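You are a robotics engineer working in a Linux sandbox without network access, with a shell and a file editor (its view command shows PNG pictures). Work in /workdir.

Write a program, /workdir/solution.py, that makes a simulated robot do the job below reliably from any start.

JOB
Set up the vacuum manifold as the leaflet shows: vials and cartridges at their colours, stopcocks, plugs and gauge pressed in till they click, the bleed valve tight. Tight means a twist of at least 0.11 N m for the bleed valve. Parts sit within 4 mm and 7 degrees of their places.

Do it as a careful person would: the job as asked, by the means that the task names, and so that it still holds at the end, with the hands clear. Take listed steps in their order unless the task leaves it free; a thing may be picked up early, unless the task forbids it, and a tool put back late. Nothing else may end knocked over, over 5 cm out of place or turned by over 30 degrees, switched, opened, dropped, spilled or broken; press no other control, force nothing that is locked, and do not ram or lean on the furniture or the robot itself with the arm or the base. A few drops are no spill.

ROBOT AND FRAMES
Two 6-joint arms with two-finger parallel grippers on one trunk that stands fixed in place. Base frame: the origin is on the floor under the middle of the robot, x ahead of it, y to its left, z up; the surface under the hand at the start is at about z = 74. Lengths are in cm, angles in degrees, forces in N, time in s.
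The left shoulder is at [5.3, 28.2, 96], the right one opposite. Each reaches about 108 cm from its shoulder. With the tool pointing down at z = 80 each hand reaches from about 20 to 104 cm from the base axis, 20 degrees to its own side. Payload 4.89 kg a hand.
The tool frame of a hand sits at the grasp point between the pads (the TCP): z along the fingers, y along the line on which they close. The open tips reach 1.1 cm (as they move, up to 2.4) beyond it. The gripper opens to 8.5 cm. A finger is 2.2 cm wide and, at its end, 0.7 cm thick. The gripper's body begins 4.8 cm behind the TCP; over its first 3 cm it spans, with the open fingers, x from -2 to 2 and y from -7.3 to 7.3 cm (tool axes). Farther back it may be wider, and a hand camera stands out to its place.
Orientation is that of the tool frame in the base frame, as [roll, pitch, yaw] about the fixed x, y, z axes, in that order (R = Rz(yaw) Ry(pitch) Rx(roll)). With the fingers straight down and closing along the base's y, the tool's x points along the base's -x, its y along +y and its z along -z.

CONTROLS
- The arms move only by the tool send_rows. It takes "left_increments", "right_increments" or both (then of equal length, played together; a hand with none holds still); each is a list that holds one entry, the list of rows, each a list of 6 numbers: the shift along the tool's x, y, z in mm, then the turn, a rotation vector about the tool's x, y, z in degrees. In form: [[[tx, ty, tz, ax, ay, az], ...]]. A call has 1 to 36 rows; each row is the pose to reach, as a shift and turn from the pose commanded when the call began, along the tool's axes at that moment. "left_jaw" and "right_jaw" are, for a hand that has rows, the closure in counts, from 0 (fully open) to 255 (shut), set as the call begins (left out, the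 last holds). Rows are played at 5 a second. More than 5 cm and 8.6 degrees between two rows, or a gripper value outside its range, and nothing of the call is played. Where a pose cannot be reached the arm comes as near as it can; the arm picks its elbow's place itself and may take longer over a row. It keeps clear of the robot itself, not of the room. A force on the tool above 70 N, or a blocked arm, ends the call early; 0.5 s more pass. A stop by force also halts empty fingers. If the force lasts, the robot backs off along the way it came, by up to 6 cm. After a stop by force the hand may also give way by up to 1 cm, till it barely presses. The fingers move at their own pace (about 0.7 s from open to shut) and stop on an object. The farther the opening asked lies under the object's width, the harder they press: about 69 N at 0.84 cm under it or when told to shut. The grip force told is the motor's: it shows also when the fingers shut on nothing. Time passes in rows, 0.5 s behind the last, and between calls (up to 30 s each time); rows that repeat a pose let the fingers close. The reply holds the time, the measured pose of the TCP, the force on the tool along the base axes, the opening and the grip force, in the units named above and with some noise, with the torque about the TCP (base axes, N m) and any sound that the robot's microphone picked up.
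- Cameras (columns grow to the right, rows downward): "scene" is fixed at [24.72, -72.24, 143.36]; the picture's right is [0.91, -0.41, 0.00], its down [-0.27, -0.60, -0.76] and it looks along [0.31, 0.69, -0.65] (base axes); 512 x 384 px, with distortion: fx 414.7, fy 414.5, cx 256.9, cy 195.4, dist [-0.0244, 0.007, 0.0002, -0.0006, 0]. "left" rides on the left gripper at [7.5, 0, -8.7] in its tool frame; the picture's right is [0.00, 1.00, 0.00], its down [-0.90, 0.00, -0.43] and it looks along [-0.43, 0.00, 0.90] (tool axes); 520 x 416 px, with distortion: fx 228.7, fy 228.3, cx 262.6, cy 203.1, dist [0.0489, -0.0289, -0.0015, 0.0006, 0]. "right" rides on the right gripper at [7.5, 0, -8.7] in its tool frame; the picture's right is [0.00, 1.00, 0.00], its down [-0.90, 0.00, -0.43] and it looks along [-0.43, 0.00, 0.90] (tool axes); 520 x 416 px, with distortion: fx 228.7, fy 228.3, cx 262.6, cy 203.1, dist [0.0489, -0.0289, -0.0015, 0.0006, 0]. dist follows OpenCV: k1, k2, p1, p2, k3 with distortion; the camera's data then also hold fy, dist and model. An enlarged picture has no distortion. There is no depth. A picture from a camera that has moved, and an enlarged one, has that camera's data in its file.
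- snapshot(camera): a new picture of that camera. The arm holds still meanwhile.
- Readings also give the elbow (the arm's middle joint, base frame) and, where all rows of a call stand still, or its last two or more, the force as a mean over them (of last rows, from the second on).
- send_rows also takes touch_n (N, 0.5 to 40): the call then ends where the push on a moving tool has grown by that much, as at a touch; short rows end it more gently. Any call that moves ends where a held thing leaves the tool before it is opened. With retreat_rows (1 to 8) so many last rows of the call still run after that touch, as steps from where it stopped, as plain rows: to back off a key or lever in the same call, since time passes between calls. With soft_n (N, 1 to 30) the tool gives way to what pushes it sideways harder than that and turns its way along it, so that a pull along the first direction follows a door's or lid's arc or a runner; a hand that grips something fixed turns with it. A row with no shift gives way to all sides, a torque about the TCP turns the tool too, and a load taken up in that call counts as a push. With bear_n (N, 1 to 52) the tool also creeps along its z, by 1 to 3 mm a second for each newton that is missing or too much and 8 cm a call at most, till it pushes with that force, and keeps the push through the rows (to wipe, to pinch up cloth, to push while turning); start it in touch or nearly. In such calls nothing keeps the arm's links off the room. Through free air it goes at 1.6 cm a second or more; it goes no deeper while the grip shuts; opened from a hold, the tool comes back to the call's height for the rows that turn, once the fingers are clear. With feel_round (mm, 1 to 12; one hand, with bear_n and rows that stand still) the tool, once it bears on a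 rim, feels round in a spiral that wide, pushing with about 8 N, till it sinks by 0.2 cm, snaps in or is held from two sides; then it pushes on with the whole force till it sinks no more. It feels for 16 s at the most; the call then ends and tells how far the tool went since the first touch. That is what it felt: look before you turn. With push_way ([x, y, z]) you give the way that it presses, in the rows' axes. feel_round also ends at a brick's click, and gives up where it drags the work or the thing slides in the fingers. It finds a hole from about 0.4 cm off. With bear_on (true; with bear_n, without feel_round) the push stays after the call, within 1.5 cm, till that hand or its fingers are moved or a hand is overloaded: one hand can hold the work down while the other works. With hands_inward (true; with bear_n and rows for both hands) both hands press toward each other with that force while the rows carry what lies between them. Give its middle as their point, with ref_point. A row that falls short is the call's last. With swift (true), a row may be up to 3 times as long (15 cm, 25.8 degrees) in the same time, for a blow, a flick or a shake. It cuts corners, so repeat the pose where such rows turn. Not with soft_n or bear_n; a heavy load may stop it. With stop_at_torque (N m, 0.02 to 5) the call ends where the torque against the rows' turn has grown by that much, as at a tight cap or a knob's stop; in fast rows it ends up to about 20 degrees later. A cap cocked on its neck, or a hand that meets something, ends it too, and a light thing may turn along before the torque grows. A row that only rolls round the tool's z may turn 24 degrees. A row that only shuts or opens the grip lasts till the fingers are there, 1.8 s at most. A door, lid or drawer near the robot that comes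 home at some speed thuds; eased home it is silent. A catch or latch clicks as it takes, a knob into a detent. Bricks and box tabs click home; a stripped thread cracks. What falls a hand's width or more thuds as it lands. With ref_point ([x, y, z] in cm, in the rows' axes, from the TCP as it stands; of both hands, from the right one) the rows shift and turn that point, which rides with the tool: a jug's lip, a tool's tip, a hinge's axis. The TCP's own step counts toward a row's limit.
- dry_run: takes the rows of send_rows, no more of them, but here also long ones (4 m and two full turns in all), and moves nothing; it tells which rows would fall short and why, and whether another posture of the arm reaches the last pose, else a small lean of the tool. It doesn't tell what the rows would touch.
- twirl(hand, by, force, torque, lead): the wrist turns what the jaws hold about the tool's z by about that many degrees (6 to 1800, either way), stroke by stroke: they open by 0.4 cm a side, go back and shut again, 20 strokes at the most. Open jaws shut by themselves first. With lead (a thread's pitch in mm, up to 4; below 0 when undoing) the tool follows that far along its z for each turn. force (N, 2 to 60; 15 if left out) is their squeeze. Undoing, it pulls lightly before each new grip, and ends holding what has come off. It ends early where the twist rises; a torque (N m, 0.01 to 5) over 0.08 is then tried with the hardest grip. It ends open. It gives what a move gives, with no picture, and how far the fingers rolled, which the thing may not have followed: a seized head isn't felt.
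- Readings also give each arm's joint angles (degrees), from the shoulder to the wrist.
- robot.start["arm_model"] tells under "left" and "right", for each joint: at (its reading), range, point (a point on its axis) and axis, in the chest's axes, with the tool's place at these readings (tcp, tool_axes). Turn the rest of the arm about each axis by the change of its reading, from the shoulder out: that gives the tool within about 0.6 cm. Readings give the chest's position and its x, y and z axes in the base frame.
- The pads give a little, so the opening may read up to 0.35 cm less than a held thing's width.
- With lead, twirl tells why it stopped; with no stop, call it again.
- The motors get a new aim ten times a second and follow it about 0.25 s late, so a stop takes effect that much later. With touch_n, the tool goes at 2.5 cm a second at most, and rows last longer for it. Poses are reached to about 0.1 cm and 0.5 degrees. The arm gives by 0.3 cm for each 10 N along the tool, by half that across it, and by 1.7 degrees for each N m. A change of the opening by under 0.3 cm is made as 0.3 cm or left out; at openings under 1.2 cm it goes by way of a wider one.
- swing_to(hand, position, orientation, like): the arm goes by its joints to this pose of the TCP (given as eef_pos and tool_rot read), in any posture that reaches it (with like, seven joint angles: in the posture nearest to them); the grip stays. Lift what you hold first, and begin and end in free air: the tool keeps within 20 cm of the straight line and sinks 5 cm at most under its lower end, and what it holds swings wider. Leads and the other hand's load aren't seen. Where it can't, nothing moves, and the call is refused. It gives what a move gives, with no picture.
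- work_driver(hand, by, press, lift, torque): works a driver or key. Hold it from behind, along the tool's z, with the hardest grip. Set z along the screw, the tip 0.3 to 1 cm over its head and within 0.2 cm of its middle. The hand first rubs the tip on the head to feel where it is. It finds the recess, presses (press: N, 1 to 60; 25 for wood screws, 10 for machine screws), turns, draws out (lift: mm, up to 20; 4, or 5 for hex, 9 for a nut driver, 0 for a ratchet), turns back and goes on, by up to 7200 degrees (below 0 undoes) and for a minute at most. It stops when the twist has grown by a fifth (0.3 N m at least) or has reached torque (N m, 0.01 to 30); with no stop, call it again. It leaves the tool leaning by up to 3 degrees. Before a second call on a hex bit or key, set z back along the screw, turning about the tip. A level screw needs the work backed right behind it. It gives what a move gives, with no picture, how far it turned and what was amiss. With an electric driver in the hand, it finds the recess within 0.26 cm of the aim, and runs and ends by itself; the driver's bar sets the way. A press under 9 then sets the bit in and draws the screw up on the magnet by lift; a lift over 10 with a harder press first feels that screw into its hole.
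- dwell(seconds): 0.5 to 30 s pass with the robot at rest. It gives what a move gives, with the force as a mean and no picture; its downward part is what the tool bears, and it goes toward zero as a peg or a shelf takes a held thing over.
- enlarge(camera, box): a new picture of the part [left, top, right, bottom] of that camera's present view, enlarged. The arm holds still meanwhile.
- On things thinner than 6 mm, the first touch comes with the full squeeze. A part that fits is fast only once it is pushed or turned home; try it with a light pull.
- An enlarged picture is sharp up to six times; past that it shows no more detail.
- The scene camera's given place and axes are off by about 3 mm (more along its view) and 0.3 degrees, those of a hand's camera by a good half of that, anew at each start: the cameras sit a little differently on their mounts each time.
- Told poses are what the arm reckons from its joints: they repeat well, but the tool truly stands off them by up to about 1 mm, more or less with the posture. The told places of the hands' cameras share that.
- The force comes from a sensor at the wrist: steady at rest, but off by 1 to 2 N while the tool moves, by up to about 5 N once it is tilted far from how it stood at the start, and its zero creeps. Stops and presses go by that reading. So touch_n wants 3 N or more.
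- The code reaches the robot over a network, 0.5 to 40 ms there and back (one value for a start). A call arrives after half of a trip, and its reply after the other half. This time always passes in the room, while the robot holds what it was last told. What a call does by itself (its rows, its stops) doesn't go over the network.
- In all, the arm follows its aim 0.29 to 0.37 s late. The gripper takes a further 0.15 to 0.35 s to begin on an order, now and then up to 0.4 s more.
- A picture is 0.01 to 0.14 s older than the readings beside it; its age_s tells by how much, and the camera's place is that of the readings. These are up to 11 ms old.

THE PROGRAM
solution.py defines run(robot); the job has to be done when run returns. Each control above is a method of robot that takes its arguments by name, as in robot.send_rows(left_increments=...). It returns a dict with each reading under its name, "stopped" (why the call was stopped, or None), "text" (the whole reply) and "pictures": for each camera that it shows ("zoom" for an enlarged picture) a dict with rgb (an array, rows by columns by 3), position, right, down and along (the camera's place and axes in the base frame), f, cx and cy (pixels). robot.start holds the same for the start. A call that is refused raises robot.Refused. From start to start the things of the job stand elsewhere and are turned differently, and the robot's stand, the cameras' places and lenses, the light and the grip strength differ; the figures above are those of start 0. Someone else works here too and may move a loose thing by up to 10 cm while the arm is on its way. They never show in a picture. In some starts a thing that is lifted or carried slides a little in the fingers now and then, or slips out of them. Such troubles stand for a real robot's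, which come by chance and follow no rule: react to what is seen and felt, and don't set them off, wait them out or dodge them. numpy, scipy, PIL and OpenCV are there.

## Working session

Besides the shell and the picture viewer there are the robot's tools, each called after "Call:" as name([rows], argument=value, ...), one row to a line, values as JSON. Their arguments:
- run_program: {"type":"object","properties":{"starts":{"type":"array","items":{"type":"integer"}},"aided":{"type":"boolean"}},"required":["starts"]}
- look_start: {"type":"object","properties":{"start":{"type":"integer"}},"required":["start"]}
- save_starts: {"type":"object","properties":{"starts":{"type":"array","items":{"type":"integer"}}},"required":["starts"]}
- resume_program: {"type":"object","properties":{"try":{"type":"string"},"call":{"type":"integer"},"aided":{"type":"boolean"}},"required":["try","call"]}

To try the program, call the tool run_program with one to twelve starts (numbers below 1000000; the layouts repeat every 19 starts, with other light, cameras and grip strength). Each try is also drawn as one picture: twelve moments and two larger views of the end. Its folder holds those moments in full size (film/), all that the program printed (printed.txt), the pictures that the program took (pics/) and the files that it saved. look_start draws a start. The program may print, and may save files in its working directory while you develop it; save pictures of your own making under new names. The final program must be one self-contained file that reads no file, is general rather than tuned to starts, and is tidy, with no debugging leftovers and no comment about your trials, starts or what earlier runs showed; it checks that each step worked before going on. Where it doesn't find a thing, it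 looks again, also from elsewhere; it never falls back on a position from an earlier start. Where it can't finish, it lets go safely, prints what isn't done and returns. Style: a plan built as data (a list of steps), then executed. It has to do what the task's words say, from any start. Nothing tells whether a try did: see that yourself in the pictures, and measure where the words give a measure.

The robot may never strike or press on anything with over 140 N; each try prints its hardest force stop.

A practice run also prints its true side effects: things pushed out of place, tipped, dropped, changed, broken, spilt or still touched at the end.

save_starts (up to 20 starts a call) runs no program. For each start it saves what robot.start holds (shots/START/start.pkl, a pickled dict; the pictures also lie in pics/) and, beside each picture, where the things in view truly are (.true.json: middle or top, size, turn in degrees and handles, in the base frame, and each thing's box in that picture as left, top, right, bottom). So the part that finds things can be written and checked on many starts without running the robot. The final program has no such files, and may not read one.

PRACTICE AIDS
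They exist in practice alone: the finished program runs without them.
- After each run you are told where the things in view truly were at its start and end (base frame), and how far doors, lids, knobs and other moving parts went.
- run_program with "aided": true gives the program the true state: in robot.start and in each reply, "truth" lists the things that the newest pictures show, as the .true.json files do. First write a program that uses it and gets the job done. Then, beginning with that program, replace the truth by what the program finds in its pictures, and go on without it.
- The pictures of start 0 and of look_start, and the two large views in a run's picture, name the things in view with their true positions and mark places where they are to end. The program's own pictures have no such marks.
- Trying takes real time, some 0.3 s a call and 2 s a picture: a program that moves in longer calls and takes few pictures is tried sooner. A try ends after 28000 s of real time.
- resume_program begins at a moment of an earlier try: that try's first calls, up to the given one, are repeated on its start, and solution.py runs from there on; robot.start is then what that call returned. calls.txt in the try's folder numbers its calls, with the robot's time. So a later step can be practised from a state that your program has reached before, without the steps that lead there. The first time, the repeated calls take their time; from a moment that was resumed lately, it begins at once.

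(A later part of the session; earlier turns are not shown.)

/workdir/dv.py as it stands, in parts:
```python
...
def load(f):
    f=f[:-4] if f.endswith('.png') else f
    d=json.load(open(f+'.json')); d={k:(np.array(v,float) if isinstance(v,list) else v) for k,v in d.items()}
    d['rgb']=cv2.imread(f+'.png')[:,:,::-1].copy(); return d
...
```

```bash
cd /workdir && cat src/d_arm.py src/e_bench.py
```

```text
# ---------------------------------------------------------------- the arms

OPEN = 8.5
DOWN = np.diag([-1.0, 1.0, -1.0])
MOUNT = Pose(turn(Y, -25.53) @ turn(Z, 90), (7.5, 0, -8.7))
WIDE = 132, 30, 392, 238
FINGER_BOXES = (100, 220, 230, 324), (295, 220, 425, 324)


class Trouble(Exception):
    """A step can't go on as it was planned."""


def tip_at(gap):
    """How far the fingertips reach beyond the TCP at this opening."""
    return np.sqrt(5.75 ** 2 - (gap / 2 - 0.57) ** 2) - 3.3


@functools.lru_cache(None)
def hand_shape(gap):
    """The gripper in the tool's frame; its hull takes in the camera too."""
    half, tip = gap / 2, tip_at(gap)
    pieces = [Box(span(2.0), span(3.8), (-10, -4.8), None), Box(span(2.0), span(6.3 + 0.12 * gap), (-9.5, -5.8), None),
              Box((-5.4, -2.0), span(2.2), (-11.8, -8.1), None), Rod(3.8, (-20, -9.5), None)]
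    for s in (-1, 1):
        pieces.append(Box(span(1.1), sorted((s * half, s * (half + 0.7))), (tip - 3.75, tip), None))
        for k in range(6):
            pieces.append(Box(span(0.75 + 0.12 * k), sorted((s * (half + 0.7 + 0.15 * k), s * (half + 1.45 + 0.3 * k))),
                              (tip - 1.35 - 0.75 * k, tip - 0.6 - 0.75 * k), None))
        pieces.append(Box(span(1.95), sorted((s * (half + 1.5), s * (half + 4.0))), (-5.8, tip - 5.1), None))
    shape, camera = Shape(pieces), Shape([Box((2.0, 9.8), span(2.2), (-11.2, -8.1), None)])
    fine, coarse = shape.skin(0.4), shape.skin(1.2)
    points = np.vstack([fine[fine[:, 2] > tip - 3], coarse[coarse[:, 2] <= tip - 3], camera.skin(1.2)])
    shape.hull = points[shape.distance(points) > -0.01]
    return shape


def finger_shape():
    """The edges of the open fingers that a hand's camera sees."""
    shape = Shape([Box((0, 0), (0, 0), (0, 0), None)])
    rows = []
    for s in (-1, 1):
        for a, b, outward, paint in (((1.1, 4.405, 0.7), (1.1, 4.405, -2.56), -Y, "light"),
                                     ((1.1, 4.89, -0.9), (1.1, 4.89, -2.56), Y, "light"),
                                     ((1.1, 4.455, -2.66), (1.1, 4.84, -2.66), -Z, "light"),
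                                     ((-0.7, 4.27, 1.1), (0.7, 4.27, 1.1), Z, "dark"),
                                     ((-1.1, 4.27, 0.7), (-1.1, 4.27, -1.9), -X, "dark")):
            a, b, outward = np.array([a, b, outward]) * [1, s, 1]
            rows += [np.r_[a + (b - a) * share, unit(b - a), unit(MOUNT.p - a), outward,
                           PAINTS.index(paint), np.linalg.norm(b - a) / 12, 1] for share in (np.arange(12) + 0.5) / 12]
    shape.edges = np.array(rows)
    return shape


def camera_of(picture):
    u, _, v = np.linalg.svd(np.c_[picture["right"], picture["down"], picture["along"]])
    return Pose(u @ v, picture["position"])


def clearance(points, things, far=3.0):
    """How far the points keep from the things, up to far."""
    least = far
    for thing in things:
        local = thing.pose.local(points)
        near = local[((local > thing.shape.low - least) & (local < thing.shape.high + least)).all(1)]
        if len(near):
            least = min(least, thing.shape.distance(near).min())
        if least <= 0:
            break
    return least


class Chain:
    """An arm's joints, by the robot's own model of them."""

    def __init__(self, model, chest):
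        self.live = np.linalg.norm(model["axis"], axis=1) > 0.5
        self.home, self.limits = np.array(model["at"])[self.live], np.array(model["range"])[self.live]
        self.axes = unit(np.array(model["axis"])[self.live]) @ chest.R.T
        self.points = chest(np.array(model["point"])[self.live])
        self.tool = chest @ Pose(np.array(model["tool_axes"]).T, model["tcp"])

    def place(self, joints):
        """The tool's pose, and a point and the direction of each joint's axis."""
        moved, points, axes = Pose(), [], []
        turns = Rotation.from_rotvec(self.axes * np.radians(joints - self.home)[:, None]).as_matrix()
        for point, axis, R in zip(self.points, self.axes, turns):
            points.append(moved(point))
            axes.append(moved.R @ axis)
            moved = moved @ Pose(R, point - R @ point)
        return moved @ self.tool, np.array(points), np.array(axes)

    def solve(self, pose):
        """The joint angles for a pose, in the arm's usual posture and clear of their limits; or None."""
        joints = self.home.copy()
        level = swing(pose.R[:, 2], self.tool.R[:, 2]) @ pose.R
        joints[-1] += heading(self.tool.R.T @ level[:, 0]) * np.sign(self.axes[-1] @ self.tool.R[:, 2])
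        for _ in range(25):
            now, points, axes = self.place(joints)
            error = np.r_[pose.p - now.p, 30 * Rotation.from_matrix(pose.R @ now.R.T).as_rotvec()]
            if np.linalg.norm(error) < 0.03:
                joints[-1] = wrap(joints[-1])
                inside = (joints > self.limits[:, 0] + 6) & (joints < self.limits[:, 1] - 6)
                return joints if inside.all() and joints[2] > 14 and 15 < joints[4] < 165 else None
            slopes = np.c_[np.cross(axes, now.p - points), 30 * axes]
            step = np.degrees(slopes @ np.linalg.solve(slopes.T @ slopes + np.eye(6), error))
            joints += step * min(1, 25 / np.abs(step).max())
        return None

    def links(self, joints):
        """Points along the middle of the forearm and the wrist."""
        points = self.place(joints)[1][2:]
        return np.vstack([np.linspace(a, b, 8) for a, b in zip(points, points[1:])])


class Arm:
    def __init__(self, robot, side):
        self.robot, self.side, self.sign = robot, side, 1 if side == "left" else -1
        start = robot.start
        self.chain = Chain(start["arm_model"][side], Pose(np.array(start["chest axes"]).T, start["chest position"]))
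        self.read(start)
        self.told_mount = self.pose.inverse() @ camera_of(start["pictures"][side])
        self.mount, self.balance = self.told_mount, np.ones(3)
        self.lens, self.held = start["pictures"][side], None

    def read(self, reply):
        reading = lambda name: np.array(reply[f"{self.side}_{name}"], float)
        self.pose = Pose(Rotation.from_euler("xyz", reading("tool_rot"), degrees=True).as_matrix(), reading("eef_pos"))
        self.gap, self.force = float(reading("finger_gap")), reading("ft_force")
        self.joints = reading("joint angles")[self.chain.live]
        return reply

    def send(self, poses, gap=None, **options):
        """Plays the poses as rows, until one call is stopped."""
        if gap is not None:
            options[f"{self.side}_jaw"] = int(np.clip(round(255 * (1 - gap / OPEN)), 0, 255))
        for first in range(0, len(poses), 36):
            steps = [self.pose.inverse() @ pose for pose in poses[first:first + 36]]
            rows = [np.r_[10 * s.p, Rotation.from_matrix(s.R).as_rotvec(degrees=True)].tolist() for s in steps]
            reply = self.read(self.robot.send_rows(**{f"{self.side}_increments": [rows]}, **options))
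            if reply["stopped"]:
                break
        return reply

    def follow(self, corners, pace=3.5, **options):
        """Moves in straight lines through the poses, by so many cm a row, and slower toward the end."""
        poses = [self.pose]
        for pose in corners:
            distance, degrees = poses[-1].apart(pose)
            count = max(1, int(np.ceil(max(distance / pace, degrees / 7))))
            poses += [poses[-1].toward(pose, (k + 1) / count) for k in range(count)]
        return self.send(poses[1:-1] + [poses[-2].toward(poses[-1], 0.7), poses[-1], poses[-1]], **options)

    def move(self, *corners, **options):
        """Like follow, through free air."""
        reply = self.follow(corners, **options)
        if not reply["stopped"] and self.pose.apart(corners[-1])[0] > 0.12:
            reply = self.follow(corners[-1:], **options)
        if reply["stopped"] or self.pose.apart(corners[-1])[0] > 0.8:
            raise Trouble(f"the {self.side} arm was stopped short ({reply['stopped']})")

    def grip(self, gap):
        self.send([self.pose] * 3, gap)

    def room(self, pose, things, gap, held=None, far=3.0):
        """How far the hand at this pose, with what it holds, keeps from the things."""
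        points = hand_shape(round(gap, 1)).hull
        if held:
            points = np.vstack([points, held.pose(held.shape.hull)])
        near = [t for t in things if np.linalg.norm(t.middle - pose.p) < t.shape.reach + 22 + far]
        return clearance(pose(points), near, far)

    def reach(self, pose, things):
        """The joint angles for a pose if the arm's links keep off the table and the things there; or None."""
        joints = self.chain.solve(pose)
        if joints is not None:
            links = self.chain.links(joints)
            if links[:, 2].min() > TABLE + 8 and clearance(links, things, 8) > 7:
                return joints
        return None

    def route(self, goal, things):
        """A free way to the goal: up, across by the joints, and down."""
        carried = hand_shape(round(self.gap, 1)).hull
        if self.held:
            carried = np.vstack([carried, self.held.pose(self.held.shape.hull)])
        here = self.pose
        tight = min(self.room(pose, things, self.gap, self.held) for pose in (here, goal))
        for height, back in itertools.product((6, 11, 16, 23, 29), (0, 0.6)):
            ends = [pose.moved((Z - back * X) * max(TABLE + height - pose(carried)[:, 2].min(), 0)) for pose in (here, goal)]
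            first, last = (self.chain.solve(pose) for pose in ends)
            if last is None:
                continue
            first = self.joints if first is None else np.r_[first[:-1], self.joints[-1] + wrap(first[-1] - self.joints[-1])]
            count = int(max(np.abs(last - first).max() / 12, ends[0].apart(ends[1])[0] / 5)) + 1
            across = [self.chain.place(joints)[0] for joints in np.linspace(first, last, count + 1)[1:-1]]
            upright = [a.toward(b, share) for a, b in ((here, ends[0]), (goal, ends[1])) for share in (0.25, 0.5, 0.75, 1)]
            if (all(self.room(pose, things, self.gap, self.held) > min(tight - 0.1, 0.8) for pose in upright)
                    and all(pose(carried)[:, 2].min() > TABLE + 4 and self.room(pose, things, self.gap, self.held) > 2
                            for pose in across)):
                return [pose for pose in [ends[0], *across, ends[1]] if pose.apart(here)[0] + pose.apart(here)[1] > 0.3] + [goal]
        raise Trouble(f"the {self.side} arm finds no free way")

    def travel(self, goal, things, **options):
        self.move(*self.route(goal, things), **options)

    def picture(self, box):
        return self.robot.enlarge(camera=self.side, box=[int(v) for v in box])["pictures"]["zoom"]

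    def look(self, box=WIDE):
        picture = self.picture(box)
        camera = camera_of(picture) @ self.told_mount.inverse() @ self.mount
        blocks = [Thing("hand", self.pose, hand_shape(round(self.gap, 1)))]
        if self.held:
            blocks.append(self.held.at(self.pose @ self.held.pose))
        return View(picture, camera, self.balance, blocks)

    def look_at(self, point, half):
        """A view that is enlarged to show so many cm round the point."""
        local = (self.pose @ self.mount).local(point)
        size = np.array(self.lens["rgb"].shape[1::-1])
        at = local[:2] / local[2] * self.lens["f"] + [self.lens["cx"], self.lens["cy"]]
        reach = size * np.clip(half * self.lens["f"] / local[2] / size[1], 0.09, 0.3)
        at = np.clip(at, reach, size - reach)
        return self.look(np.r_[at - reach, at + reach])

    def calibrate(self):
        """Finds how the camera truly sits on the hand from the open fingers, and its colour cast from the table."""
        pictures = [self.picture(box) for box in FINGER_BOXES]
        views = [View(picture, MOUNT) for picture in pictures]
        fingers = Thing("fingers", Pose(), finger_shape())
        shifts, scores = grid(*[(0.6, 0.06)] * 3), 0
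        for view in views:
            points, _, normal, paints, lengths = view.outline(fingers)
            at, across = view.project(points[:, None] + shifts), 4 * normal[:, None]
            scores = scores + lengths @ view.contrast(at - across, at + across, paints)
        fingers = fit(fingers.at(Pose(p=shifts[scores.argmax()])), views, (), (1, 1, 1, 0.2, 0.2, 0.3), (0.08, 0.06, 0.04, 0.04))
        if fingers.match > 0.3:
            self.mount = fingers.pose.inverse() @ MOUNT


# --------------------------------------------------- what is on the table

RACKS = ("vial rack", "cartridge rack", "stopcock rack", "plug rack", "gauge rack")
LARGE = ("lid", "carrier")
PARTS = {"valve": 1, "stopcock": 4, "plug": 2, **{f"{c} {kind}": 1 for kind in ("vial", "cartridge") for c in COLOURS},
         "gauge": 1, "lid": 1, "carrier": 1}


def slack_of(thing):
    if thing.shape.reach > 5:
        return (1.0, 1.0, 0.15, 0.5, 0.5, 20)
    return UPRIGHT if abs(thing.axis[2]) > 0.999 else FREE


class Bench:
    """The arms, and where things are: the fixed and the placed ones, and the parts that are still loose."""

    def __init__(self, robot):
        self.robot = robot
        self.arms = {side: Arm(robot, side) for side in ("right", "left")}
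        self.fixed, self.loose, self.wanted = [], [], dict(PARTS)

    def things(self, *but):
        return [thing for thing in self.fixed + self.loose if thing not in but]

    def named(self, name):
        return [thing for thing in self.fixed if thing.name == name]

    def missing(self):
        counts = {name: count - sum(t.name == name for t in self.loose) for name, count in self.wanted.items()}
        return {name: count for name, count in counts.items() if count > 0}

    def park(self, arm):
        pose = Pose(DOWN, (46, 58 * arm.sign, 106))
        if arm.pose.apart(pose)[0] > 2:
            arm.travel(pose, self.things(), pace=4.8)

    def use(self, arm):
        """Gives an arm the table to itself."""
        for other in self.arms.values():
            if other is not arm:
                self.park(other)
        return arm

    def sweep(self, arm, height, offset=0):
        """Views from above of an arm's half of the table."""
        views = []
        for row, y in enumerate((48, 28, 8)):
            for x in (42, 56, 70, 83)[::-1 if row % 2 else 1]:
                pose = Pose(DOWN, (x + offset, (y + offset) * arm.sign, TABLE + height))
                if arm.chain.solve(pose) is not None and arm.room(pose, self.things(), arm.gap) > 2:
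                    arm.travel(pose, self.things(), pace=4.8)
                    views.append(arm.look())
        return views

    def survey(self):
        """The first look at everything."""
        views = []
        for arm in self.arms.values():
            self.use(arm).travel(Pose(DOWN, (56, 40 * arm.sign, 104)), ())
            arm.calibrate()
            raw = self.sweep(arm, 30.5)
            grey = np.median(np.vstack([view.raw[::8, ::8].reshape(-1, 3) for view in raw]), axis=0)
            arm.balance = grey.mean() / grey
            views += [view.balanced(arm.balance) for view in raw]
        self.search(views)

    def search(self, views):
        """Looks in the views for all that hasn't been found."""
        if not self.named("tank"):
            self.fixed += find_large(["tank"], views)
        if self.named("tank") and not self.named("leaflet"):
            self.fixed += find_leaflet(self.named("tank")[0], views)
        large = [name for name in LARGE if name in self.missing()]
        if large:
            self.loose += find_large(large, views, self.things())
        racks = [name for name in RACKS if not self.named(name)]
        if racks and len(views) > 5:
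            self.fixed += find_large(racks, views, self.things())
        self.loose += find_small({n: c for n, c in self.missing().items() if n not in LARGE}, views, self.things())

    def views_of(self, arm, point, half, count=3):
        """Close views of a place from several sides."""
        views = []
        for x, y in ((-2, 9), (-11, 0), (-2, -9), (-12, 10), (-12, -10), (5, 0), (-19, 4), (-19, -6)):
            for height in (14, 20, 27):
                pose = Pose(DOWN, np.r_[point[:2] + [x + 7.5, y * arm.sign], max(TABLE + height, point[2] + 10)])
                if len(views) < count and arm.reach(pose, self.things()) is not None and arm.room(pose, self.things(), arm.gap) > 2.5:
                    arm.travel(pose, self.things())
                    views.append(arm.look_at(point, half))
                    break
        return views

    def review(self, views):
        """Fits the loose parts anew that the views show, and looks there for those that are gone."""
        for thing in list(self.loose):
            showing = [view for view in views if view.shows(view.project(thing.middle), 25)]
            if len(showing) >= 2:
                again = fit(thing, showing, self.things(thing), slack_of(thing))
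                if again.match > 0.4:
                    thing.pose, thing.match = again.pose, again.match
                elif again.seen > 3 * thing.shape.reach:
                    self.loose.remove(thing)
        if self.missing():
            self.search(views)
```

```bash
cd /workdir && cat src/f_grasp.py src/g_skills.py dbg.py xlib.py x1.py mk.sh
```

```text
# ------------------------------------------------------- choosing a grasp

# width: where the pads grip; widest: what they must pass; depths: of a grip along the axis, from the top;
# levels: of a slanted grip, from the tip; squeeze: how far under the width the jaws are sent.
Hold = namedtuple("Hold", "width widest depths levels squeeze")
HOLDS = {
    "valve": Hold(2.58, 2.58, (1.15,), (2.4,), 0.9),
    "gauge": Hold(4.18, 4.18, (1.7, 1.2), (3.4,), 0.9),
    "carrier": Hold(1.36, 1.36, (2.0,), (), 0.9),
    "lid": Hold(1.7, 1.7, (2.1,), (), 0.9),
    "vial": Hold(1.74, 1.78, (1.4, 1.0), (6.3,), 0.4),
    "plug": Hold(1.38, 1.38, (1.2,), (2.4, 2.7), 0.9),
    "stopcock": Hold(1.3, 1.3, (0.55,), (3.4, 3.9), 0.9),
    "cartridge": Hold(1.56, 2.02, (), (5.4, 4.4), 0.4),
}
Grasp = namedtuple("Grasp", "pose width opening cost")
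Pick = namedtuple("Pick", "grasp exit goal release cost")


def grasps(part, slants):
    """Ways to hold a part, as poses of the tool in the part's frame; a slant is the angle of the fingers to its axis."""
    hold, top = HOLDS[part.kind], part.shape.high[2]
    up = part.pose.R.T @ Z
    standing = abs(up[2]) > 0.97
    rolls = np.arange(0, 360, 15) - heading(part.pose.R[:, 0]) * np.sign(up[2]) if standing else heading(up) + np.array([0, 180])
    for slant, roll in itertools.product(slants, rolls):
        R = turn(Z, roll) @ turn(Y, slant) @ DOWN
        tilt = angle(R[:, 2], -up)
        if tilt > 58:
            continue
        width, centre = hold.width, np.zeros(3)
        if part.kind == "stopcock" and slant:
            lever = max(1.23 * abs(R[0, 1]) + 0.26 * abs(R[1, 1]), width / 2)
            width, centre = lever + width / 2, R[:, 1] * np.sign(R[0, 1]) * (lever - width / 2) / 2
        tip = tip_at(width)
        if slant == 0:
            anchors = [(top - depth, Z * tip, 0.1 * k) for k, depth in enumerate(hold.depths)]
        elif slant == 180:
            anchors = [(level + 0.7, Z * tip, 0) for level in hold.levels[:1]]
        else:
            outward = R.T @ turn(Z, roll) @ X * np.sign(slant)
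            corner = Z * tip - X * 1.1 * np.clip(3 * outward[0], -1, 1)
            bites = [hold.width / 2 * share - 0.11 for share in ((1.2,) if standing else (1, 0.75))]
            anchors = [(level, corner + outward * min(bite, 1.2), 0.15 * k + 0.3 * j)
                       for k, level in enumerate(hold.levels) for j, bite in enumerate(bites)]
        for (level, anchor, cost), spare in itertools.product(anchors, (1.3, 0.7)):
            yield Grasp(Pose(R, centre + Z * level - R @ anchor), width, max(width, hold.widest) + spare,
                        cost + 0.004 * max(tilt, min(abs(slant), 180 - abs(slant))) + 0.25 * (spare < 1))


def backed(pose, distance):
    return pose.moved(-pose.R[:, 2] * distance)


def ease(arm, pose, gap, things, least=0.1):
    """The cost of the hand going to a pose along its fingers: high where it is tight, None where it can't."""
    points = hand_shape(round(gap, 1)).hull
    heights = pose(points)[:, 2] - TABLE
    if heights.min() < 0.04 or heights[points[:, 2] < -2].min() < 0.6:
        return None
    room = 0.7
    for distance in (0, 1, 2.5, 4.5):
        room = min(room, arm.room(backed(pose, distance), things, gap, far=0.7))
        if room < least:
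            return None
    joints = arm.reach(pose, things)
    if joints is None or arm.reach(backed(pose, 5).moved(4 * Z), things) is None:
        return None
    return 2 * (0.7 - room) + 0.002 * abs(joints[-1])


def way_out(arm, part, grasp, things):
    """The shifts by which a held part comes free, or None."""
    pose, hull = part.pose @ grasp.pose, part.pose(part.shape.hull)
    snug = clearance(hull, things, 0.15) - 0.06
    along = part.axis * [1, 1, 0]
    across = np.cross(Z, along)
    ways = [[]] + [[0.15 * Z + shift * length] for length in (1.2, 2.5, 4) for shift in (along, across, -across, -along)]
    for way in ways:
        corners = [np.zeros(3), *way, (way[-1] if way else 0) + Z * 4]
        shifts = np.vstack([np.linspace(a, b, 7)[1:] for a, b in zip(corners, corners[1:])])
        if all(clearance(hull + s, things, 0.2) > snug and arm.room(pose.moved(s), things, grasp.width, far=0.2) > 0.08 for s in shifts):
            return corners[1:]
    return None


def plan_pick(arm, part, goals, slants, things):
    """The best way to take a part and put it at one of the goals, which are pairs of a pose and its cost; or None."""
    options = []
    for grasp in grasps(part, slants):
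        cost = ease(arm, part.pose @ grasp.pose, grasp.opening, things)
        if cost is not None:
            options.append((grasp.cost + cost, grasp))
    best, known = None, {}
    for cost, grasp in sorted(options, key=lambda option: option[0]):
        if best and cost >= best.cost:
            break
        ends = []
        for (goal, extra), spare in itertools.product(goals, (0.9, 0.5)):
            pose, release = goal @ grasp.pose, grasp.opening - 0.7 + spare if part.kind == "cartridge" else grasp.width + spare
            key = (*np.round(pose.p * 8), *np.round(pose.R.ravel() * 8), round(release, 1))
            if key not in known:
                known[key] = ease(arm, pose, release, things)
            if known[key] is not None:
                ends.append((cost + extra + known[key] + 0.2 * (spare < 0.6), goal, release))
        if ends:
            total, goal, release = min(ends, key=lambda end: end[0])
            if not best or total < best.cost:
                way = way_out(arm, part, grasp, things)
                best = Pick(grasp, way, goal, release, total) if way else best
    return best


# ------------------------------------------------------------------ skills

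def check_hold(arm):
    """Measures how the held part sits in the fingers."""
    held = arm.held.at(arm.pose @ arm.held.pose)
    view = arm.look_at(held.middle, min(held.shape.reach * 1.1, 9))
    view.blocks.pop()
    slack = (0.3, 0.04, 0.3, 0.4, 5, 5)
    starts = [held.at(held.pose.moved(arm.pose.R @ shift)) for shift in grid((0, 1), (0, 1), (0.4, 0.4))]
    found = max((fit(start, [view], (), slack, (0.4, 0.25, 0.15, 0.1, 0.06, 0.04), held.pose, arm.pose.R) for start in starts),
                key=lambda thing: thing.score)
    note("hold", arm, view, held, found)
    if found.match > 0.3:
        arm.held = found.at(arm.pose.inverse() @ found.pose)
    return found.match > 0.3


def take(bench, arm, part, pick, views):
    """Picks a part up, after a last look that it is still there."""
    grasp = pick.grasp
    arm.travel(backed(part.pose @ grasp.pose, 5), bench.things(), gap=grasp.opening)
    view = arm.look_at(part.middle, min(part.shape.reach + 1.5, 9))
    again = fit(part, [view], bench.things(part), (0.3, 0.3, 0.02, 0.2, 0.2, 3), (0.25, 0.15, 0.1, 0.06))
    note("last", arm, view, part, again)
    if again.match < 0.3:
        raise Trouble(f"the {part.name} is no longer where it was")
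    part.pose = again.pose
    pose = part.pose @ grasp.pose
    arm.move(backed(pose, 1.0), pace=1.5)
    arm.follow([pose], pace=0.3, touch_n=8)
    arm.grip(max(grasp.width - HOLDS[part.kind].squeeze, 0))
    if not -0.55 < arm.gap - grasp.width < 0.5:
        raise Trouble(f"the fingers missed the {part.name}")
    bench.loose.remove(part)
    arm.held = part.at(arm.pose.inverse() @ part.pose)
    arm.move(*[arm.pose.moved(shift) for shift in pick.exit], pace=1.0)


def holding(arm, pose):
    """The pose of the tool that puts the held part at this pose."""
    return pose @ arm.held.pose.inverse()


def let_go(arm, opening):
    """Opens the fingers and draws them back; gives the part as it was left."""
    part = arm.held.at(arm.pose @ arm.held.pose)
    arm.grip(opening)
    arm.held = None
    arm.move(backed(arm.pose, 1.5), backed(arm.pose, 4), pace=1.0)
    return part


# ---- dev only
np.set_printoptions(precision=2,suppress=True,linewidth=200)
_n=[0]; VERB=[True]; TRUTH=[]
def _crop(view,things,size=360):
    s=size/view.size[0]; im=cv2.resize(view.raw[:,:,::-1],None,fx=s,fy=s,interpolation=cv2.INTER_AREA); im=(255*(im/255.)**.8).astype(np.uint8)
    for t,c in zip(things,((0,255,255),(255,0,255))):
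        for a in view.outline(t)[1]: cv2.circle(im,tuple(np.round(((a+.5)*s-.5)*16).astype(int)),12,c,-1,cv2.LINE_AA,4)
    return im
def note(tag,arm,view,a,b):
    _n[0]+=1; d=arm.pose.R.T@(b.pose.p-a.pose.p); r=arm.pose.R.T@Rotation.from_matrix(b.pose.R@a.pose.R.T).as_rotvec(degrees=True)
    tr=[t for t in TRUTH if np.linalg.norm(b.middle-t['centre'])<1.5 and b.kind in t['name']]
    print(f' [{_n[0]}] {tag} {b.name} m{b.match:.2f} tip shift',d,'turn',r.round(1),('err %s tilt %.0f/%s'%(b.middle-tr[0]['centre'],angle(b.axis,Z),tr[0]['tilt'])) if tr else '')
    im=_crop(view,[a,b]); cv2.putText(im,f'{_n[0]} {tag}',(4,16),0,.55,(0,255,0),1); cv2.imwrite(f'n{_n[0]:03d}.png',im)
_STD=tuple(f'{s}_{k}' for s in('left','right') for k in('eef_pos','tool_rot','ft_force','wrist_torque','finger_gap','grasp_force','joint angles','elbow'))+('clock','chest','left joints','right joints')
_read=Arm.read
def read(self,reply):
    _read(self,reply)
    extra=[l.replace("the force on the tool changed by as much as was asked; the commanded pose now lies on the row's line, as far along as the tool got",'TOUCH') for l in reply['text'].split('\n') if l.strip() and not l.startswith(_STD)]
    if extra or VERB[0]==2: print('   t%.0f'%reply['clock'],self.side[0],self.pose.p,'F',self.force.round(1),'gap %.2f/%.0fN'%(self.gap,reply[self.side+'_grasp_force']),'|',' / '.join(extra)[:300])
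    return reply
Arm.read=read
def picture(self,box):
    r=self.robot.enlarge(camera=self.side,box=[int(v) for v in box]); TRUTH[:]=r.get('truth') or []
    return r['pictures']['zoom']
Arm.picture=picture
def state(arm,tag=''):
    print('   ',tag,'tcp',arm.pose.p,'F',arm.force.round(1),'gap %.2f'%arm.gap,('tip %s'%(arm.pose@arm.held.pose).p) if arm.held else '')
def show(bench):
    for t in bench.things(): print('  ',t.name,t.middle,'tilt %.0f m%.2f'%(angle(t.axis,Z),t.match))

def fetch(bench,arm,name,goals,slants=(0,),things=None):
    part=[t for t in bench.loose if t.name==name][0]
    views=bench.views_of(arm,part.middle,max(8,part.shape.reach)); bench.review(views)
    print(name,part.middle,'m%.2f'%part.match)
    pick=plan_pick(arm,part,goals,slants,things or bench.things(part)); print('cost %.2f'%pick.cost,'open',pick.grasp.opening,pick.release)
    take(bench,arm,part,pick,views); state(arm,'taken')
    return pick
def refit(bench,arm,name,point,half):
    t=bench.named(name)[0]; views=bench.views_of(arm,t.pose(point),half)
    n=fit(t,views,bench.things(t),slack_of(t)); print('refit',name,t.pose.p,n.pose.p,'yaw %.2f m%.2f'%(heading(n.pose.R[:,0]),n.match)); t.pose=n.pose; return t.pose
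def side_look(bench,arm,point,things,half=3,yaw=0):
    R=turn(Z,yaw)@turn(Y,-40)@DOWN; cam=Pose(R)@MOUNT
    arm.travel(Pose(R,point-cam.R[:,2]*24-cam.p+cam.R[:,1]*5),bench.things()); v=arm.look_at(point,half)
    note('side',arm,v,things[0],things[-1]); return v
def run(robot):
    bench=Bench(robot); bench.survey()
    arm=bench.use(bench.arms['right'])
    tank=refit(bench,arm,'tank',[0,-14,3],9)
    goals=[(tank@Pose(turn(Z,a),VALVE_PORT-Z*1.0),0) for a in range(0,360,15)]
    pick=fetch(bench,arm,'valve',goals)
    arm.travel(holding(arm,pick.goal.moved(Z*2.5)),bench.things()); check_hold(arm)
    VERB[0]=2
    arm.move(holding(arm,pick.goal.moved(Z*1.3)),pace=1)
    arm.follow([holding(arm,pick.goal.moved(-Z*.3))],pace=.1,touch_n=6); state(arm,'touch')
    arm.send([arm.pose]*6,bear_n=4); state(arm,'bear')
    r=arm.read(robot.twirl(hand='right',by=1800,force=25,torque=0.16,lead=0.8)); state(arm,'twirl'); print(r['text'][-300:],r['right_wrist_torque'])
    arm.grip(1.6)
    for k in range(3):
        r=arm.send([arm.pose@Pose(turn(Z,a)) for a in np.arange(1,16)*1.0],stop_at_torque=0.05 if k==0 else .04); print('twist',r['right_wrist_torque'],heading(arm.pose.R[:,0]))
    VERB[0]=1
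    bench.fixed.append(let_go(arm,3.6))
    side_look(bench,arm,tank(VALVE_PORT),[bench.fixed[-1]],yaw=60)
    arm=bench.use(bench.arms['left'])
    tank=refit(bench,arm,'tank',[0,0,3],14)
    pick=fetch(bench,arm,'carrier',[(tank@Pose(turn(Z,a),Z*PLATE_TOP),0) for a in (0,180)])
    arm.travel(holding(arm,pick.goal.moved(Z*10.5)),bench.things()); check_hold(arm)
    VERB[0]=2
    arm.move(holding(arm,pick.goal.moved(Z*9.5)),pace=1)
    arm.follow([holding(arm,pick.goal.moved(Z*1))],pace=.4,touch_n=5); state(arm,'down')
    arm.follow([holding(arm,pick.goal.moved(-Z*.5))],pace=.15,touch_n=4); state(arm,'touch')
    VERB[0]=1
    bench.fixed.append(let_go(arm,2.4))
    carrier=refit(bench,arm,'carrier',[0,0,4],12)
    for c,y in zip(COLOURS[::-1],SLOTS):
        goal=Pose(tank.R,carrier([0,y*np.sign(carrier.R[:,0]@tank.R[:,0]),0.4]))
        yaw={'blue':0,'green':90,'yellow':45,'red':0}[c]
        pick=fetch(bench,arm,c+' vial',[(goal.moved(Z*5)@Pose(turn(Z,a)),0) for a in range(0,360,15)])
        arm.travel(holding(arm,goal.moved(Z*10)@Pose(pick.goal.R)),bench.things())
        over=Pose(turn(Z,yaw)@DOWN,arm.pose.p); arm.move(over); check_hold(arm)
        now=arm.pose@arm.held.pose; goal=Pose(swing(now.R[:,2],Z)@now.R,goal.p)
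        print('room',[round(arm.room(holding(arm,goal.moved(Z*h)),bench.things(),1.7),2) for h in (0,.5,1)],[round(arm.room(holding(arm,goal.moved(Z*h)),bench.things(),2.2),2) for h in (0,.5,1)])
        VERB[0]=2
        arm.move(holding(arm,goal.moved(Z*4.4)),pace=1.5)
        arm.follow([holding(arm,goal.moved(-Z*.3))],pace=.2,touch_n=4); state(arm,'touch')
        note('in',arm,arm.look(),arm.held.at(goal),arm.held.at(goal))
        try: bench.fixed.append(let_go(arm,2.2))
        except Trouble as e: print(e)
        VERB[0]=1
    pick=fetch(bench,arm,'lid',[(tank@Pose(turn(Z,a),Z*9.2),0) for a in (0,180)])
    arm.travel(holding(arm,pick.goal.moved(Z*2.5)),bench.things()); check_hold(arm)
    VERB[0]=2
    arm.move(holding(arm,pick.goal.moved(Z*1.3)),pace=1)
    arm.follow([holding(arm,pick.goal.moved(-Z*.5))],pace=.15,touch_n=5); state(arm,'touch')
    VERB[0]=1
    bench.fixed.append(let_go(arm,2.7)); refit(bench,arm,'lid',[0,0,2],13)
#!/bin/bash
cd /workdir; cat src/[a-z]_*.py dbg.py "$@" > solution.py; python3 -m py_compile solution.py && echo built
```

```bash
cd /workdir && grep -v "^$" runs/010_start0/printed.txt | sed -e 's/ \/ left_mean force: \[[^]]*\]//; s/right_mean force: \[[^]]*\]//; s/left_mean force: \[[^]]*\]//' | grep -v '| *$' | cut -c1-230 | head -120
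```

```text
   t3 l [ 46.01  58.   105.98] F [-0.3 -0.2  0. ] gap 8.53/0N |  / 
   t6 r [ 56.01 -40.01 103.98] F [ 0.5  0.  -0.3] gap 8.53/0N |  / 
   t8 r [ 42.01 -47.95 104.46] F [ 0.3 -0.2 -0.5] gap 8.53/0N |  / 
   t10 r [ 55.95 -48.05 104.54] F [-1.  -0.2 -1. ] gap 8.53/0N |  / 
   t12 r [ 70.04 -47.99 104.5 ] F [-1.  -0.1 -0.4] gap 8.53/0N |  / 
   t14 r [ 82.99 -48.05 104.49] F [ 0.5  0.3 -0.6] gap 8.53/0N |  / 
   t16 r [ 83.04 -27.97 104.49] F [-0.4 -0.4 -1.4] gap 8.53/0N |  / 
   t18 r [ 69.96 -27.95 104.52] F [-0.1 -0.8 -1.1] gap 8.53/0N |  / 
   t20 r [ 56.   -28.02 104.49] F [ 0.4 -0.1 -1.3] gap 8.53/0N |  / 
   t22 r [ 42.07 -27.99 104.51] F [ 0.2 -0.4 -0.3] gap 8.53/0N |  / 
   t24 r [ 41.98  -7.98 104.53] F [-1.1 -0.1 -0.1] gap 8.53/0N |  / 
   t26 r [ 56.    -8.05 104.51] F [ 0.4  0.  -0.1] gap 8.53/0N |  / 
   t28 r [ 69.95  -8.06 104.43] F [-0.1  0.3 -0.5] gap 8.53/0N |  / 
   t30 r [ 83.03  -7.99 104.51] F [-0.9 -0.9 -1.1] gap 8.53/0N |  / 
   t36 r [ 45.77 -57.86 106.04] F [ 0.1 -0.2 -0.6] gap 8.53/0N |  / 
   t41 l [ 55.99  40.01 104.01] F [-0.6  0.3  0.1] gap 8.53/0N |  / 
   t43 l [ 41.98  47.93 104.52] F [0.  0.1 0. ] gap 8.53/0N |  / 
   t45 l [ 56.04  48.04 104.46] F [-0.4  0.3 -0.1] gap 8.53/0N |  / 
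   t47 l [ 69.99  48.   104.47] F [-0.6  0.2  0.1] gap 8.53/0N |  / 
   t48 l [ 82.95  48.04 104.53] F [-0.2  0.2 -0.2] gap 8.53/0N |  / 
   t51 l [ 83.05  28.01 104.5 ] F [0.1 0.2 0. ] gap 8.53/0N |  / 
   t53 l [ 70.03  28.02 104.51] F [-0.3  0.4  0.1] gap 8.53/0N |  / 
   t55 l [ 55.98  27.97 104.53] F [ 0.1  0.1 -0.4] gap 8.53/0N |  / 
   t56 l [ 41.97  28.   104.51] F [0.2 0.4 0.1] gap 8.53/0N |  / 
   t59 l [ 42.     8.   104.46] F [-0.3  0.4 -0.3] gap 8.53/0N |  / 
   t60 l [ 56.03   8.02 104.52] F [-0.5  0.4  0.3] gap 8.53/0N |  / 
   t63 l [ 70.    8.  104.5] F [-0.4  0.2  0.6] gap 8.53/0N |  / 
   t65 l [ 83.03   7.99 104.47] F [-0.6  0.1 -0.6] gap 8.53/0N |  / 
   t101 l [ 45.96  57.92 106.  ] F [ 0.3  0.  -0.4] gap 8.53/0N |  / 
   t106 r [ 65.8  -20.48  88.01] F [-0.5 -0.9  0.3] gap 8.53/0N |  / 
   t108 r [ 56.9  -11.56  88.01] F [-0.1  0.2 -1.2] gap 8.53/0N |  / 
   t111 r [65.85 -2.47 88.04] F [ 0.  -0.4 -0.1] gap 8.53/0N |  / 
refit tank [60.3   2.5  73.92] [60.36  2.51 74.01] yaw -0.05 m0.76
   t115 r [ 80.52 -33.07  87.95] F [ 0.1 -0.5  0.3] gap 8.53/0N |  / 
   t117 r [ 71.58 -23.92  88.11] F [ 0.  -0.5  0. ] gap 8.53/0N |  / 
   t121 r [ 80.47 -14.95  88.04] F [-0.7 -0.5 -0.4] gap 8.53/0N |  / 
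valve [ 75.03 -23.98  75.48] m0.96
cost 0.07 open 3.88 3.48
   t124 r [ 75.09 -23.95  83.26] F [-0.2 -0.2 -0.5] gap 3.91/0N |  / 
 [1] last valve m0.96 tip shift [ 0.    0.02 -0.  ] turn [-0.  0. -0.] 
   t129 r [ 74.97 -23.96  78.28] F [-0.6  0.1 -0.8] gap 2.55/67N |  / 
    taken tcp [ 75.   -23.95  82.31] F [-0.1 -0.8 -1.1] gap 2.55 tip [ 75.06 -23.95  78.  ]
 [2] hold valve m0.95 tip shift [-0.04  0.03 -0.02] turn [ 0.  -0.7  0.1] 
   t138 r [ 57.45 -14.26  83.17] F [-0.2 -0.8 -0.9] gap 2.55/67N | stopped in row 7 (right hand): TOUCH
    touch tcp [ 57.45 -14.26  83.17] F [-0.2 -0.8 -0.9] gap 2.55 tip [ 57.47 -14.21  78.88]
   t140 r [ 57.49 -14.19  83.04] F [-2.1  1.5  3.9] gap 2.55/67N |  / 
    bear tcp [ 57.49 -14.19  83.04] F [-2.1  1.5  3.9] gap 2.55 tip [ 57.5  -14.13  78.75]
   t210 r [ 57.47 -14.21  82.85] F [ 0.  -0.3 -0.9] gap 3.81/0N |  /  / fingers rolled: 1080.0 / strokes: 7
    twirl tcp [ 57.47 -14.21  82.85] F [ 0.  -0.3 -0.9] gap 3.81 tip [ 57.38 -14.36  78.56]
0.05, 0.02, 0.0]
right_finger_gap: 3.81
right_grasp_force: 0.2
right_joint angles: [15.4, 26.2, 0.0, 107.3, 133.1, 90.6, 150.4]
right_elbow: [23.89, -36.31, 134.11]
chest position: [-0.02, -0.01, 95.99]
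chest axes: [[1.0, 0.0, 0.0], [0.0, 1.0, 0.0], [0.0, 0.0, 1.0]]
fingers rolled: 1080.0
strokes: 7 [0.05, 0.02, 0.0]
   t212 r [ 57.46 -14.2   82.86] F [-0.4 -0.1 -0.3] gap 2.55/55N |  / 
twist [0.14, -0.07, 0.02] 30.200000000000003
   t220 r [ 57.46 -14.21  82.85] F [-0.3 11.1 -0.4] gap 2.55/56N | right hand out of reach, approached as far as the arm can: row 14 (row 14: joint 6 at its end (1 is at the shoulder); short by 0.4 cm and 4.0 degrees)
twist [-0.27, 0.02, 0.01] 19.4
   t222 r [ 57.46 -14.23  82.84] F [-2.1 18.1  0. ] gap 2.55/56N | right hand out of reach, approached as far as the arm can: row 4 (row 4: joint 6 at its end (1 is at the shoulder); short by 0.3 cm and 3.0 degrees)
twist [-0.22, -0.11, 0.01] 19.199999999999996
   t224 r [ 57.46 -14.22  82.84] F [ 0.3 -0.7 -0.7] gap 3.60/0N |  / 
   t237 r [ 53.28 -21.51  91.59] F [ 0.3  0.  -1. ] gap 3.60/0N |  / 
 [3] side valve m0.00 tip shift [0. 0. 0.] turn [0. 0. 0.] 
   t241 r [ 45.88 -57.99 106.01] F [-0.4  0.2 -0.8] gap 3.60/0N |  / 
   t248 l [65.85 11.49 87.98] F [0.  1.  0.1] gap 8.53/0N |  / 
   t250 l [56.89  2.53 88.05] F [ 0.4  0.4 -0.5] gap 8.53/0N |  / 
   t253 l [65.73 -6.45 88.02] F [-0.2  0.7  0.3] gap 8.53/0N |  / 
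refit tank [60.36  2.51 74.01] [60.32  2.48 74.01] yaw -0.11 m0.73
   t259 l [52.63 37.48 88.19] F [ 0.1  0.1 -0.8] gap 8.53/0N |  / 
   t262 l [43.59 28.44 88.31] F [0.2 0.8 0. ] gap 8.53/0N |  / 
   t264 l [52.57 19.49 88.23] F [-0.5  0.8  0.1] gap 8.53/0N |  / 
carrier [47.14 28.4  78.32] m0.81
cost 0.06 open 2.66 2.2600000000000002
   t267 l [47.17 28.3  88.11] F [0.1 0.2 0. ] gap 2.65/0N |  / 
 [4] last carrier m0.86 tip shift [ 0.02 -0.02 -0.  ] turn [0.1 0.1 0.1] err [ 0.03 -0.01  0.02] tilt 0/0
   t272 l [47.12 28.33 83.06] F [0.  0.3 0.1] gap 1.36/54N |  / 
    taken tcp [47.09 28.34 87.01] F [ 0.1  0.5 -1.7] gap 1.36 tip [47.08 28.41 77.97]
   t278 l [60.32  2.49 94.61] F [ 0.2  0.7 -1.1] gap 1.36/54N |  / 
 [5] hold carrier m0.76 tip shift [ 0.05 -0.09 -0.  ] turn [0.3 0.2 0.1] err [0.02 0.05 0.01] tilt 0/1
    down tcp [60.25  2.39 85.05] F [ 0.1  0.3 -1.4] gap 1.36 tip [60.31  2.4  76.02]
   t289 l [60.25  2.51 84.08] F [-0.3  0.4  0.2] gap 1.36/54N | stopped in row 10 (left hand): TOUCH
    touch tcp [60.25  2.51 84.08] F [-0.3  0.4  0.2] gap 1.36 tip [60.27  2.48 75.05]
   t291 l [60.23  2.52 84.09] F [-0.4 -0.1  0.1] gap 2.35/0N |  / 
   t298 l [56.86  2.44 89.09] F [ 0.2  0.7 -0.2] gap 2.35/0N |  / 
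   t302 l [65.75 -6.58 89.03] F [-0.3  0.9  0.1] gap 2.35/0N |  / 
refit carrier [60.27  2.48 75.05] [60.32  2.5  75.04] yaw 0.03 m0.73
   t307 l [62.3  40.2  88.13] F [ 0.3 -0.3  0.1] gap 2.35/0N |  / 
   t311 l [53.56 31.17 88.17] F [0.2 0.4 0.3] gap 2.35/0N |  / 
   t313 l [62.46 22.23 88.25] F [-0.3  0.6 -0.3] gap 2.35/0N |  / 
blue vial [56.97 31.22 78.2 ] m0.78
cost 0.06 open 3.08 2.64
   t317 l [56.98 31.27 87.89] F [ 0.4 -0.1 -0.3] gap 3.09/0N |  / 
 [6] last blue vial m0.77 tip shift [-0.03 -0.   -0.  ] turn [ 0.  0. -0.] err [-0.01  0.03  0.  ] tilt 0/0
   t322 l [57.   31.21 82.91] F [0.  0.1 0.5] gap 1.77/26N |  / 
    taken tcp [57.   31.23 86.97] F [-0.1  0.3 -0.5] gap 1.77 tip [56.99 31.25 78.56]
   t329 l [59.98 -3.85 93.91] F [-0.2  0.7 -0.5] gap 1.77/26N |  / 
 [7] hold blue vial m0.93 tip shift [ 0.14 -0.   -0.14] turn [-0.  -0.1  0. ] err [-0.07 -0.02  0.2 ] tilt 1/1
room [np.float64(1.67), np.float64(1.68), np.float64(1.68)] [np.float64(1.64), np.float64(1.68), np.float64(1.68)]
   t339 l [60.46 -3.85 83.95] F [0.2 0.4 0.6] gap 1.77/27N | stopped in row 24 (left hand): TOUCH
    touch tcp [60.46 -3.85 83.95] F [0.2 0.4 0.6] gap 1.77 tip [60.35 -3.86 75.69]
 [8] in blue vial m0.00 tip shift [0. 0. 0.] turn [0. 0. 0.] err [-0.08  0.   -0.09] tilt 0/0
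   t341 l [60.46 -3.85 83.96] F [0.  0.1 0.1] gap 2.21/0N |  / 
   t352 l [52.25 22.61 88.15] F [0.4 0.4 0.2] gap 2.21/0N |  / 
   t354 l [61.22 13.47 94.  ] F [-0.4  0.7 -0.1] gap 2.21/0N |  / 
green vial [55.73 22.5  78.17] m0.71
cost 0.08 open 3.08 2.64
   t358 l [55.76 22.53 87.98] F [0.4 0.4 0.3] gap 3.09/0N |  / 
 [9] last green vial m0.73 tip shift [-0.03  0.   -0.  ] turn [ 0.  0. -0.] err [ 0.06  0.02 -0.03] tilt 0/0
   t363 l [55.76 22.5  82.94] F [ 0.2  0.5 -0.1] gap 1.77/28N |  / 
    taken tcp [55.73 22.52 86.87] F [ 0.   0.6 -0.7] gap 1.77 tip [55.72 22.53 78.4 ]
 [10] hold green vial m0.84 tip shift [ 0.02 -0.01 -0.25] turn [-0.  -0.4 -0. ] err [-0.01 -0.04  0.28] tilt 0/0
room [np.float64(0.0), np.float64(0.03), np.float64(0.26)] [np.float64(-0.22), np.float64(-0.22), np.float64(0.08)]
   t381 l [60.31 -0.63 83.96] F [0.  0.3 0.2] gap 1.77/28N | stopped in row 23 (left hand): TOUCH
    touch tcp [60.31 -0.63 83.96] F [0.  0.3 0.2] gap 1.77 tip [60.3  -0.72 75.75]
 [11] in green vial m0.00 tip shift [0. 0. 0.] turn [0. 0. 0.] err [ 0.02  0.   -0.08] tilt 0/0
   t382 l [60.31 -0.63 83.96] F [0.  0.5 0.3] gap 2.21/0N |  / 
```

View /workdir/start0/pics/000_scene.png

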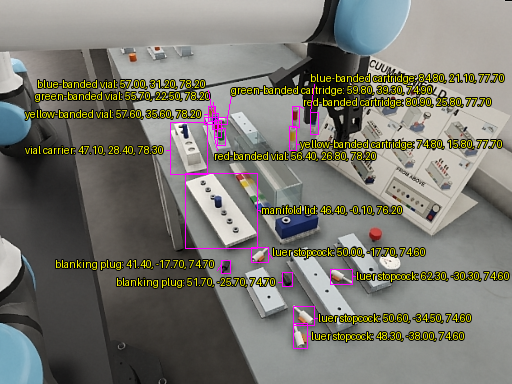

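```bash
cd /workdir && ls -l --time-style=full-iso runs/00[67]_start*/printed.txt | awk '{print $7,$9}'; ls -l --time-style=full-iso runs/010_start0/ | head -30; python3 -c "
import pickle
s=pickle.load(open('shots/0/start.pkl','rb'))
print(s['arm_model']['right']['range'], s['arm_model']['right']['at'])"; grep -n "twirl" runs/010_start0/calls.txt runs/009_start0/calls.txt; sed -n 45,60p runs/010_start0/calls.txt | cut -c1-200
```

```text
09:49:25.641101123 runs/006_start0/printed.txt
09:50:01.029931508 runs/006_start1/printed.txt
09:50:34.875933964 runs/006_start2/printed.txt
09:49:26.793621048 runs/006_start3/printed.txt
09:49:27.962248354 runs/006_start4/printed.txt
09:49:59.434849485 runs/006_start5/printed.txt
09:49:25.735488581 runs/006_start6/printed.txt
09:50:00.169493590 runs/006_start7/printed.txt
09:50:02.749634605 runs/006_start8/printed.txt
09:50:36.012689557 runs/006_start9/printed.txt
09:52:45.089269270 runs/007_start10/printed.txt
09:53:43.916584996 runs/007_start11/printed.txt
09:53:14.216168573 runs/007_start12/printed.txt
09:53:13.156317205 runs/007_start13/printed.txt
09:52:45.423870639 runs/007_start14/printed.txt
09:52:42.102570663 runs/007_start15/printed.txt
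09:52:43.416185003 runs/007_start16/printed.txt
09:53:16.417939749 runs/007_start17/printed.txt
09:53:13.651898659 runs/007_start18/printed.txt
total 4232
-rw-r--r-- 1 agent agent    4989 1970-01-01 00:00:00.000000000 +0000 calls.txt
drwxr-xr-x 2 agent agent    4096 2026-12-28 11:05:32.958122657 +0000 film
-rw-r--r-- 1 agent agent 1288047 1970-01-01 00:00:00.000000000 +0000 film.png
-rw-r--r-- 1 agent agent   91592 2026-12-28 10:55:18.718096750 +0000 n001.png
-rw-r--r-- 1 agent agent  123063 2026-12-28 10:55:34.518097416 +0000 n002.png
-rw-r--r-- 1 agent agent  121404 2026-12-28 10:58:02.162103643 +0000 n003.png
-rw-r--r-- 1 agent agent  161555 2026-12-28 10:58:37.046132238 +0000 n004.png
-rw-r--r-- 1 agent agent  175908 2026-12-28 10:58:59.874106078 +0000 n005.png
-rw-r--r-- 1 agent agent  160529 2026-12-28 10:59:52.486350407 +0000 n006.png
-rw-r--r-- 1 agent agent  160042 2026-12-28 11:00:19.130623114 +0000 n007.png
-rw-r--r-- 1 agent agent  142127 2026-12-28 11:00:32.918869196 +0000 n008.png
-rw-r--r-- 1 agent agent  155531 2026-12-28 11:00:53.210110858 +0000 n009.png
-rw-r--r-- 1 agent agent  170771 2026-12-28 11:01:16.294111832 +0000 n010.png
-rw-r--r-- 1 agent agent  166638 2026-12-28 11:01:30.058204165 +0000 n011.png
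-rw-r--r-- 1 agent agent  154076 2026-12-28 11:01:57.618113575 +0000 n012.png
-rw-r--r-- 1 agent agent  168500 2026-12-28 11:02:20.626947475 +0000 n013.png
-rw-r--r-- 1 agent agent  163173 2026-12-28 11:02:33.962281813 +0000 n014.png
-rw-r--r-- 1 agent agent  144687 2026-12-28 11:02:58.532128727 +0000 n015.png
-rw-r--r-- 1 agent agent  158401 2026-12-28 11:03:20.570117073 +0000 n016.png
-rw-r--r-- 1 agent agent  141572 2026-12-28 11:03:33.814117632 +0000 n017.png
-rw-r--r-- 1 agent agent  163787 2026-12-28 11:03:57.814118644 +0000 n018.png
-rw-r--r-- 1 agent agent  169955 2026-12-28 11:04:23.310119720 +0000 n019.png
drwxr-xr-x 2 agent agent    4096 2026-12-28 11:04:55.598875249 +0000 pics
-rw-r--r-- 1 agent agent   19015 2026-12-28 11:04:55.754121088 +0000 printed.txt
-rw-r--r-- 1 agent agent   69826 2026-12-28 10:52:15.286720552 +0000 solution.py
[[-170.0, 170.0], [-95.0, 112.0], [0.0, 0.0], [2.0, 164.0], [-66.0, 273.0], [-170.0, 170.0], [-175.0, 175.0]] [5.02, 6.36, 0.0, 92.95, 99.28, 90.01, 4.98]
runs/010_start0/calls.txt:83:83 209.9 s twirl
runs/009_start0/calls.txt:81:81 153.7 s twirl
runs/009_start0/calls.txt:83:83 221.2 s twirl
45 52.6 s enlarge
46 54.6 s send_rows
47 54.6 s enlarge
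48 56.5 s send_rows
49 56.5 s enlarge
50 58.7 s send_rows
51 58.7 s enlarge
52 60.5 s send_rows
53 60.5 s enlarge
54 62.6 s send_rows
55 62.6 s enlarge
56 64.6 s send_rows
57 64.6 s enlarge
58 100.6 s send_rows
59 105.8 s send_rows
60 105.8 s enlarge
```

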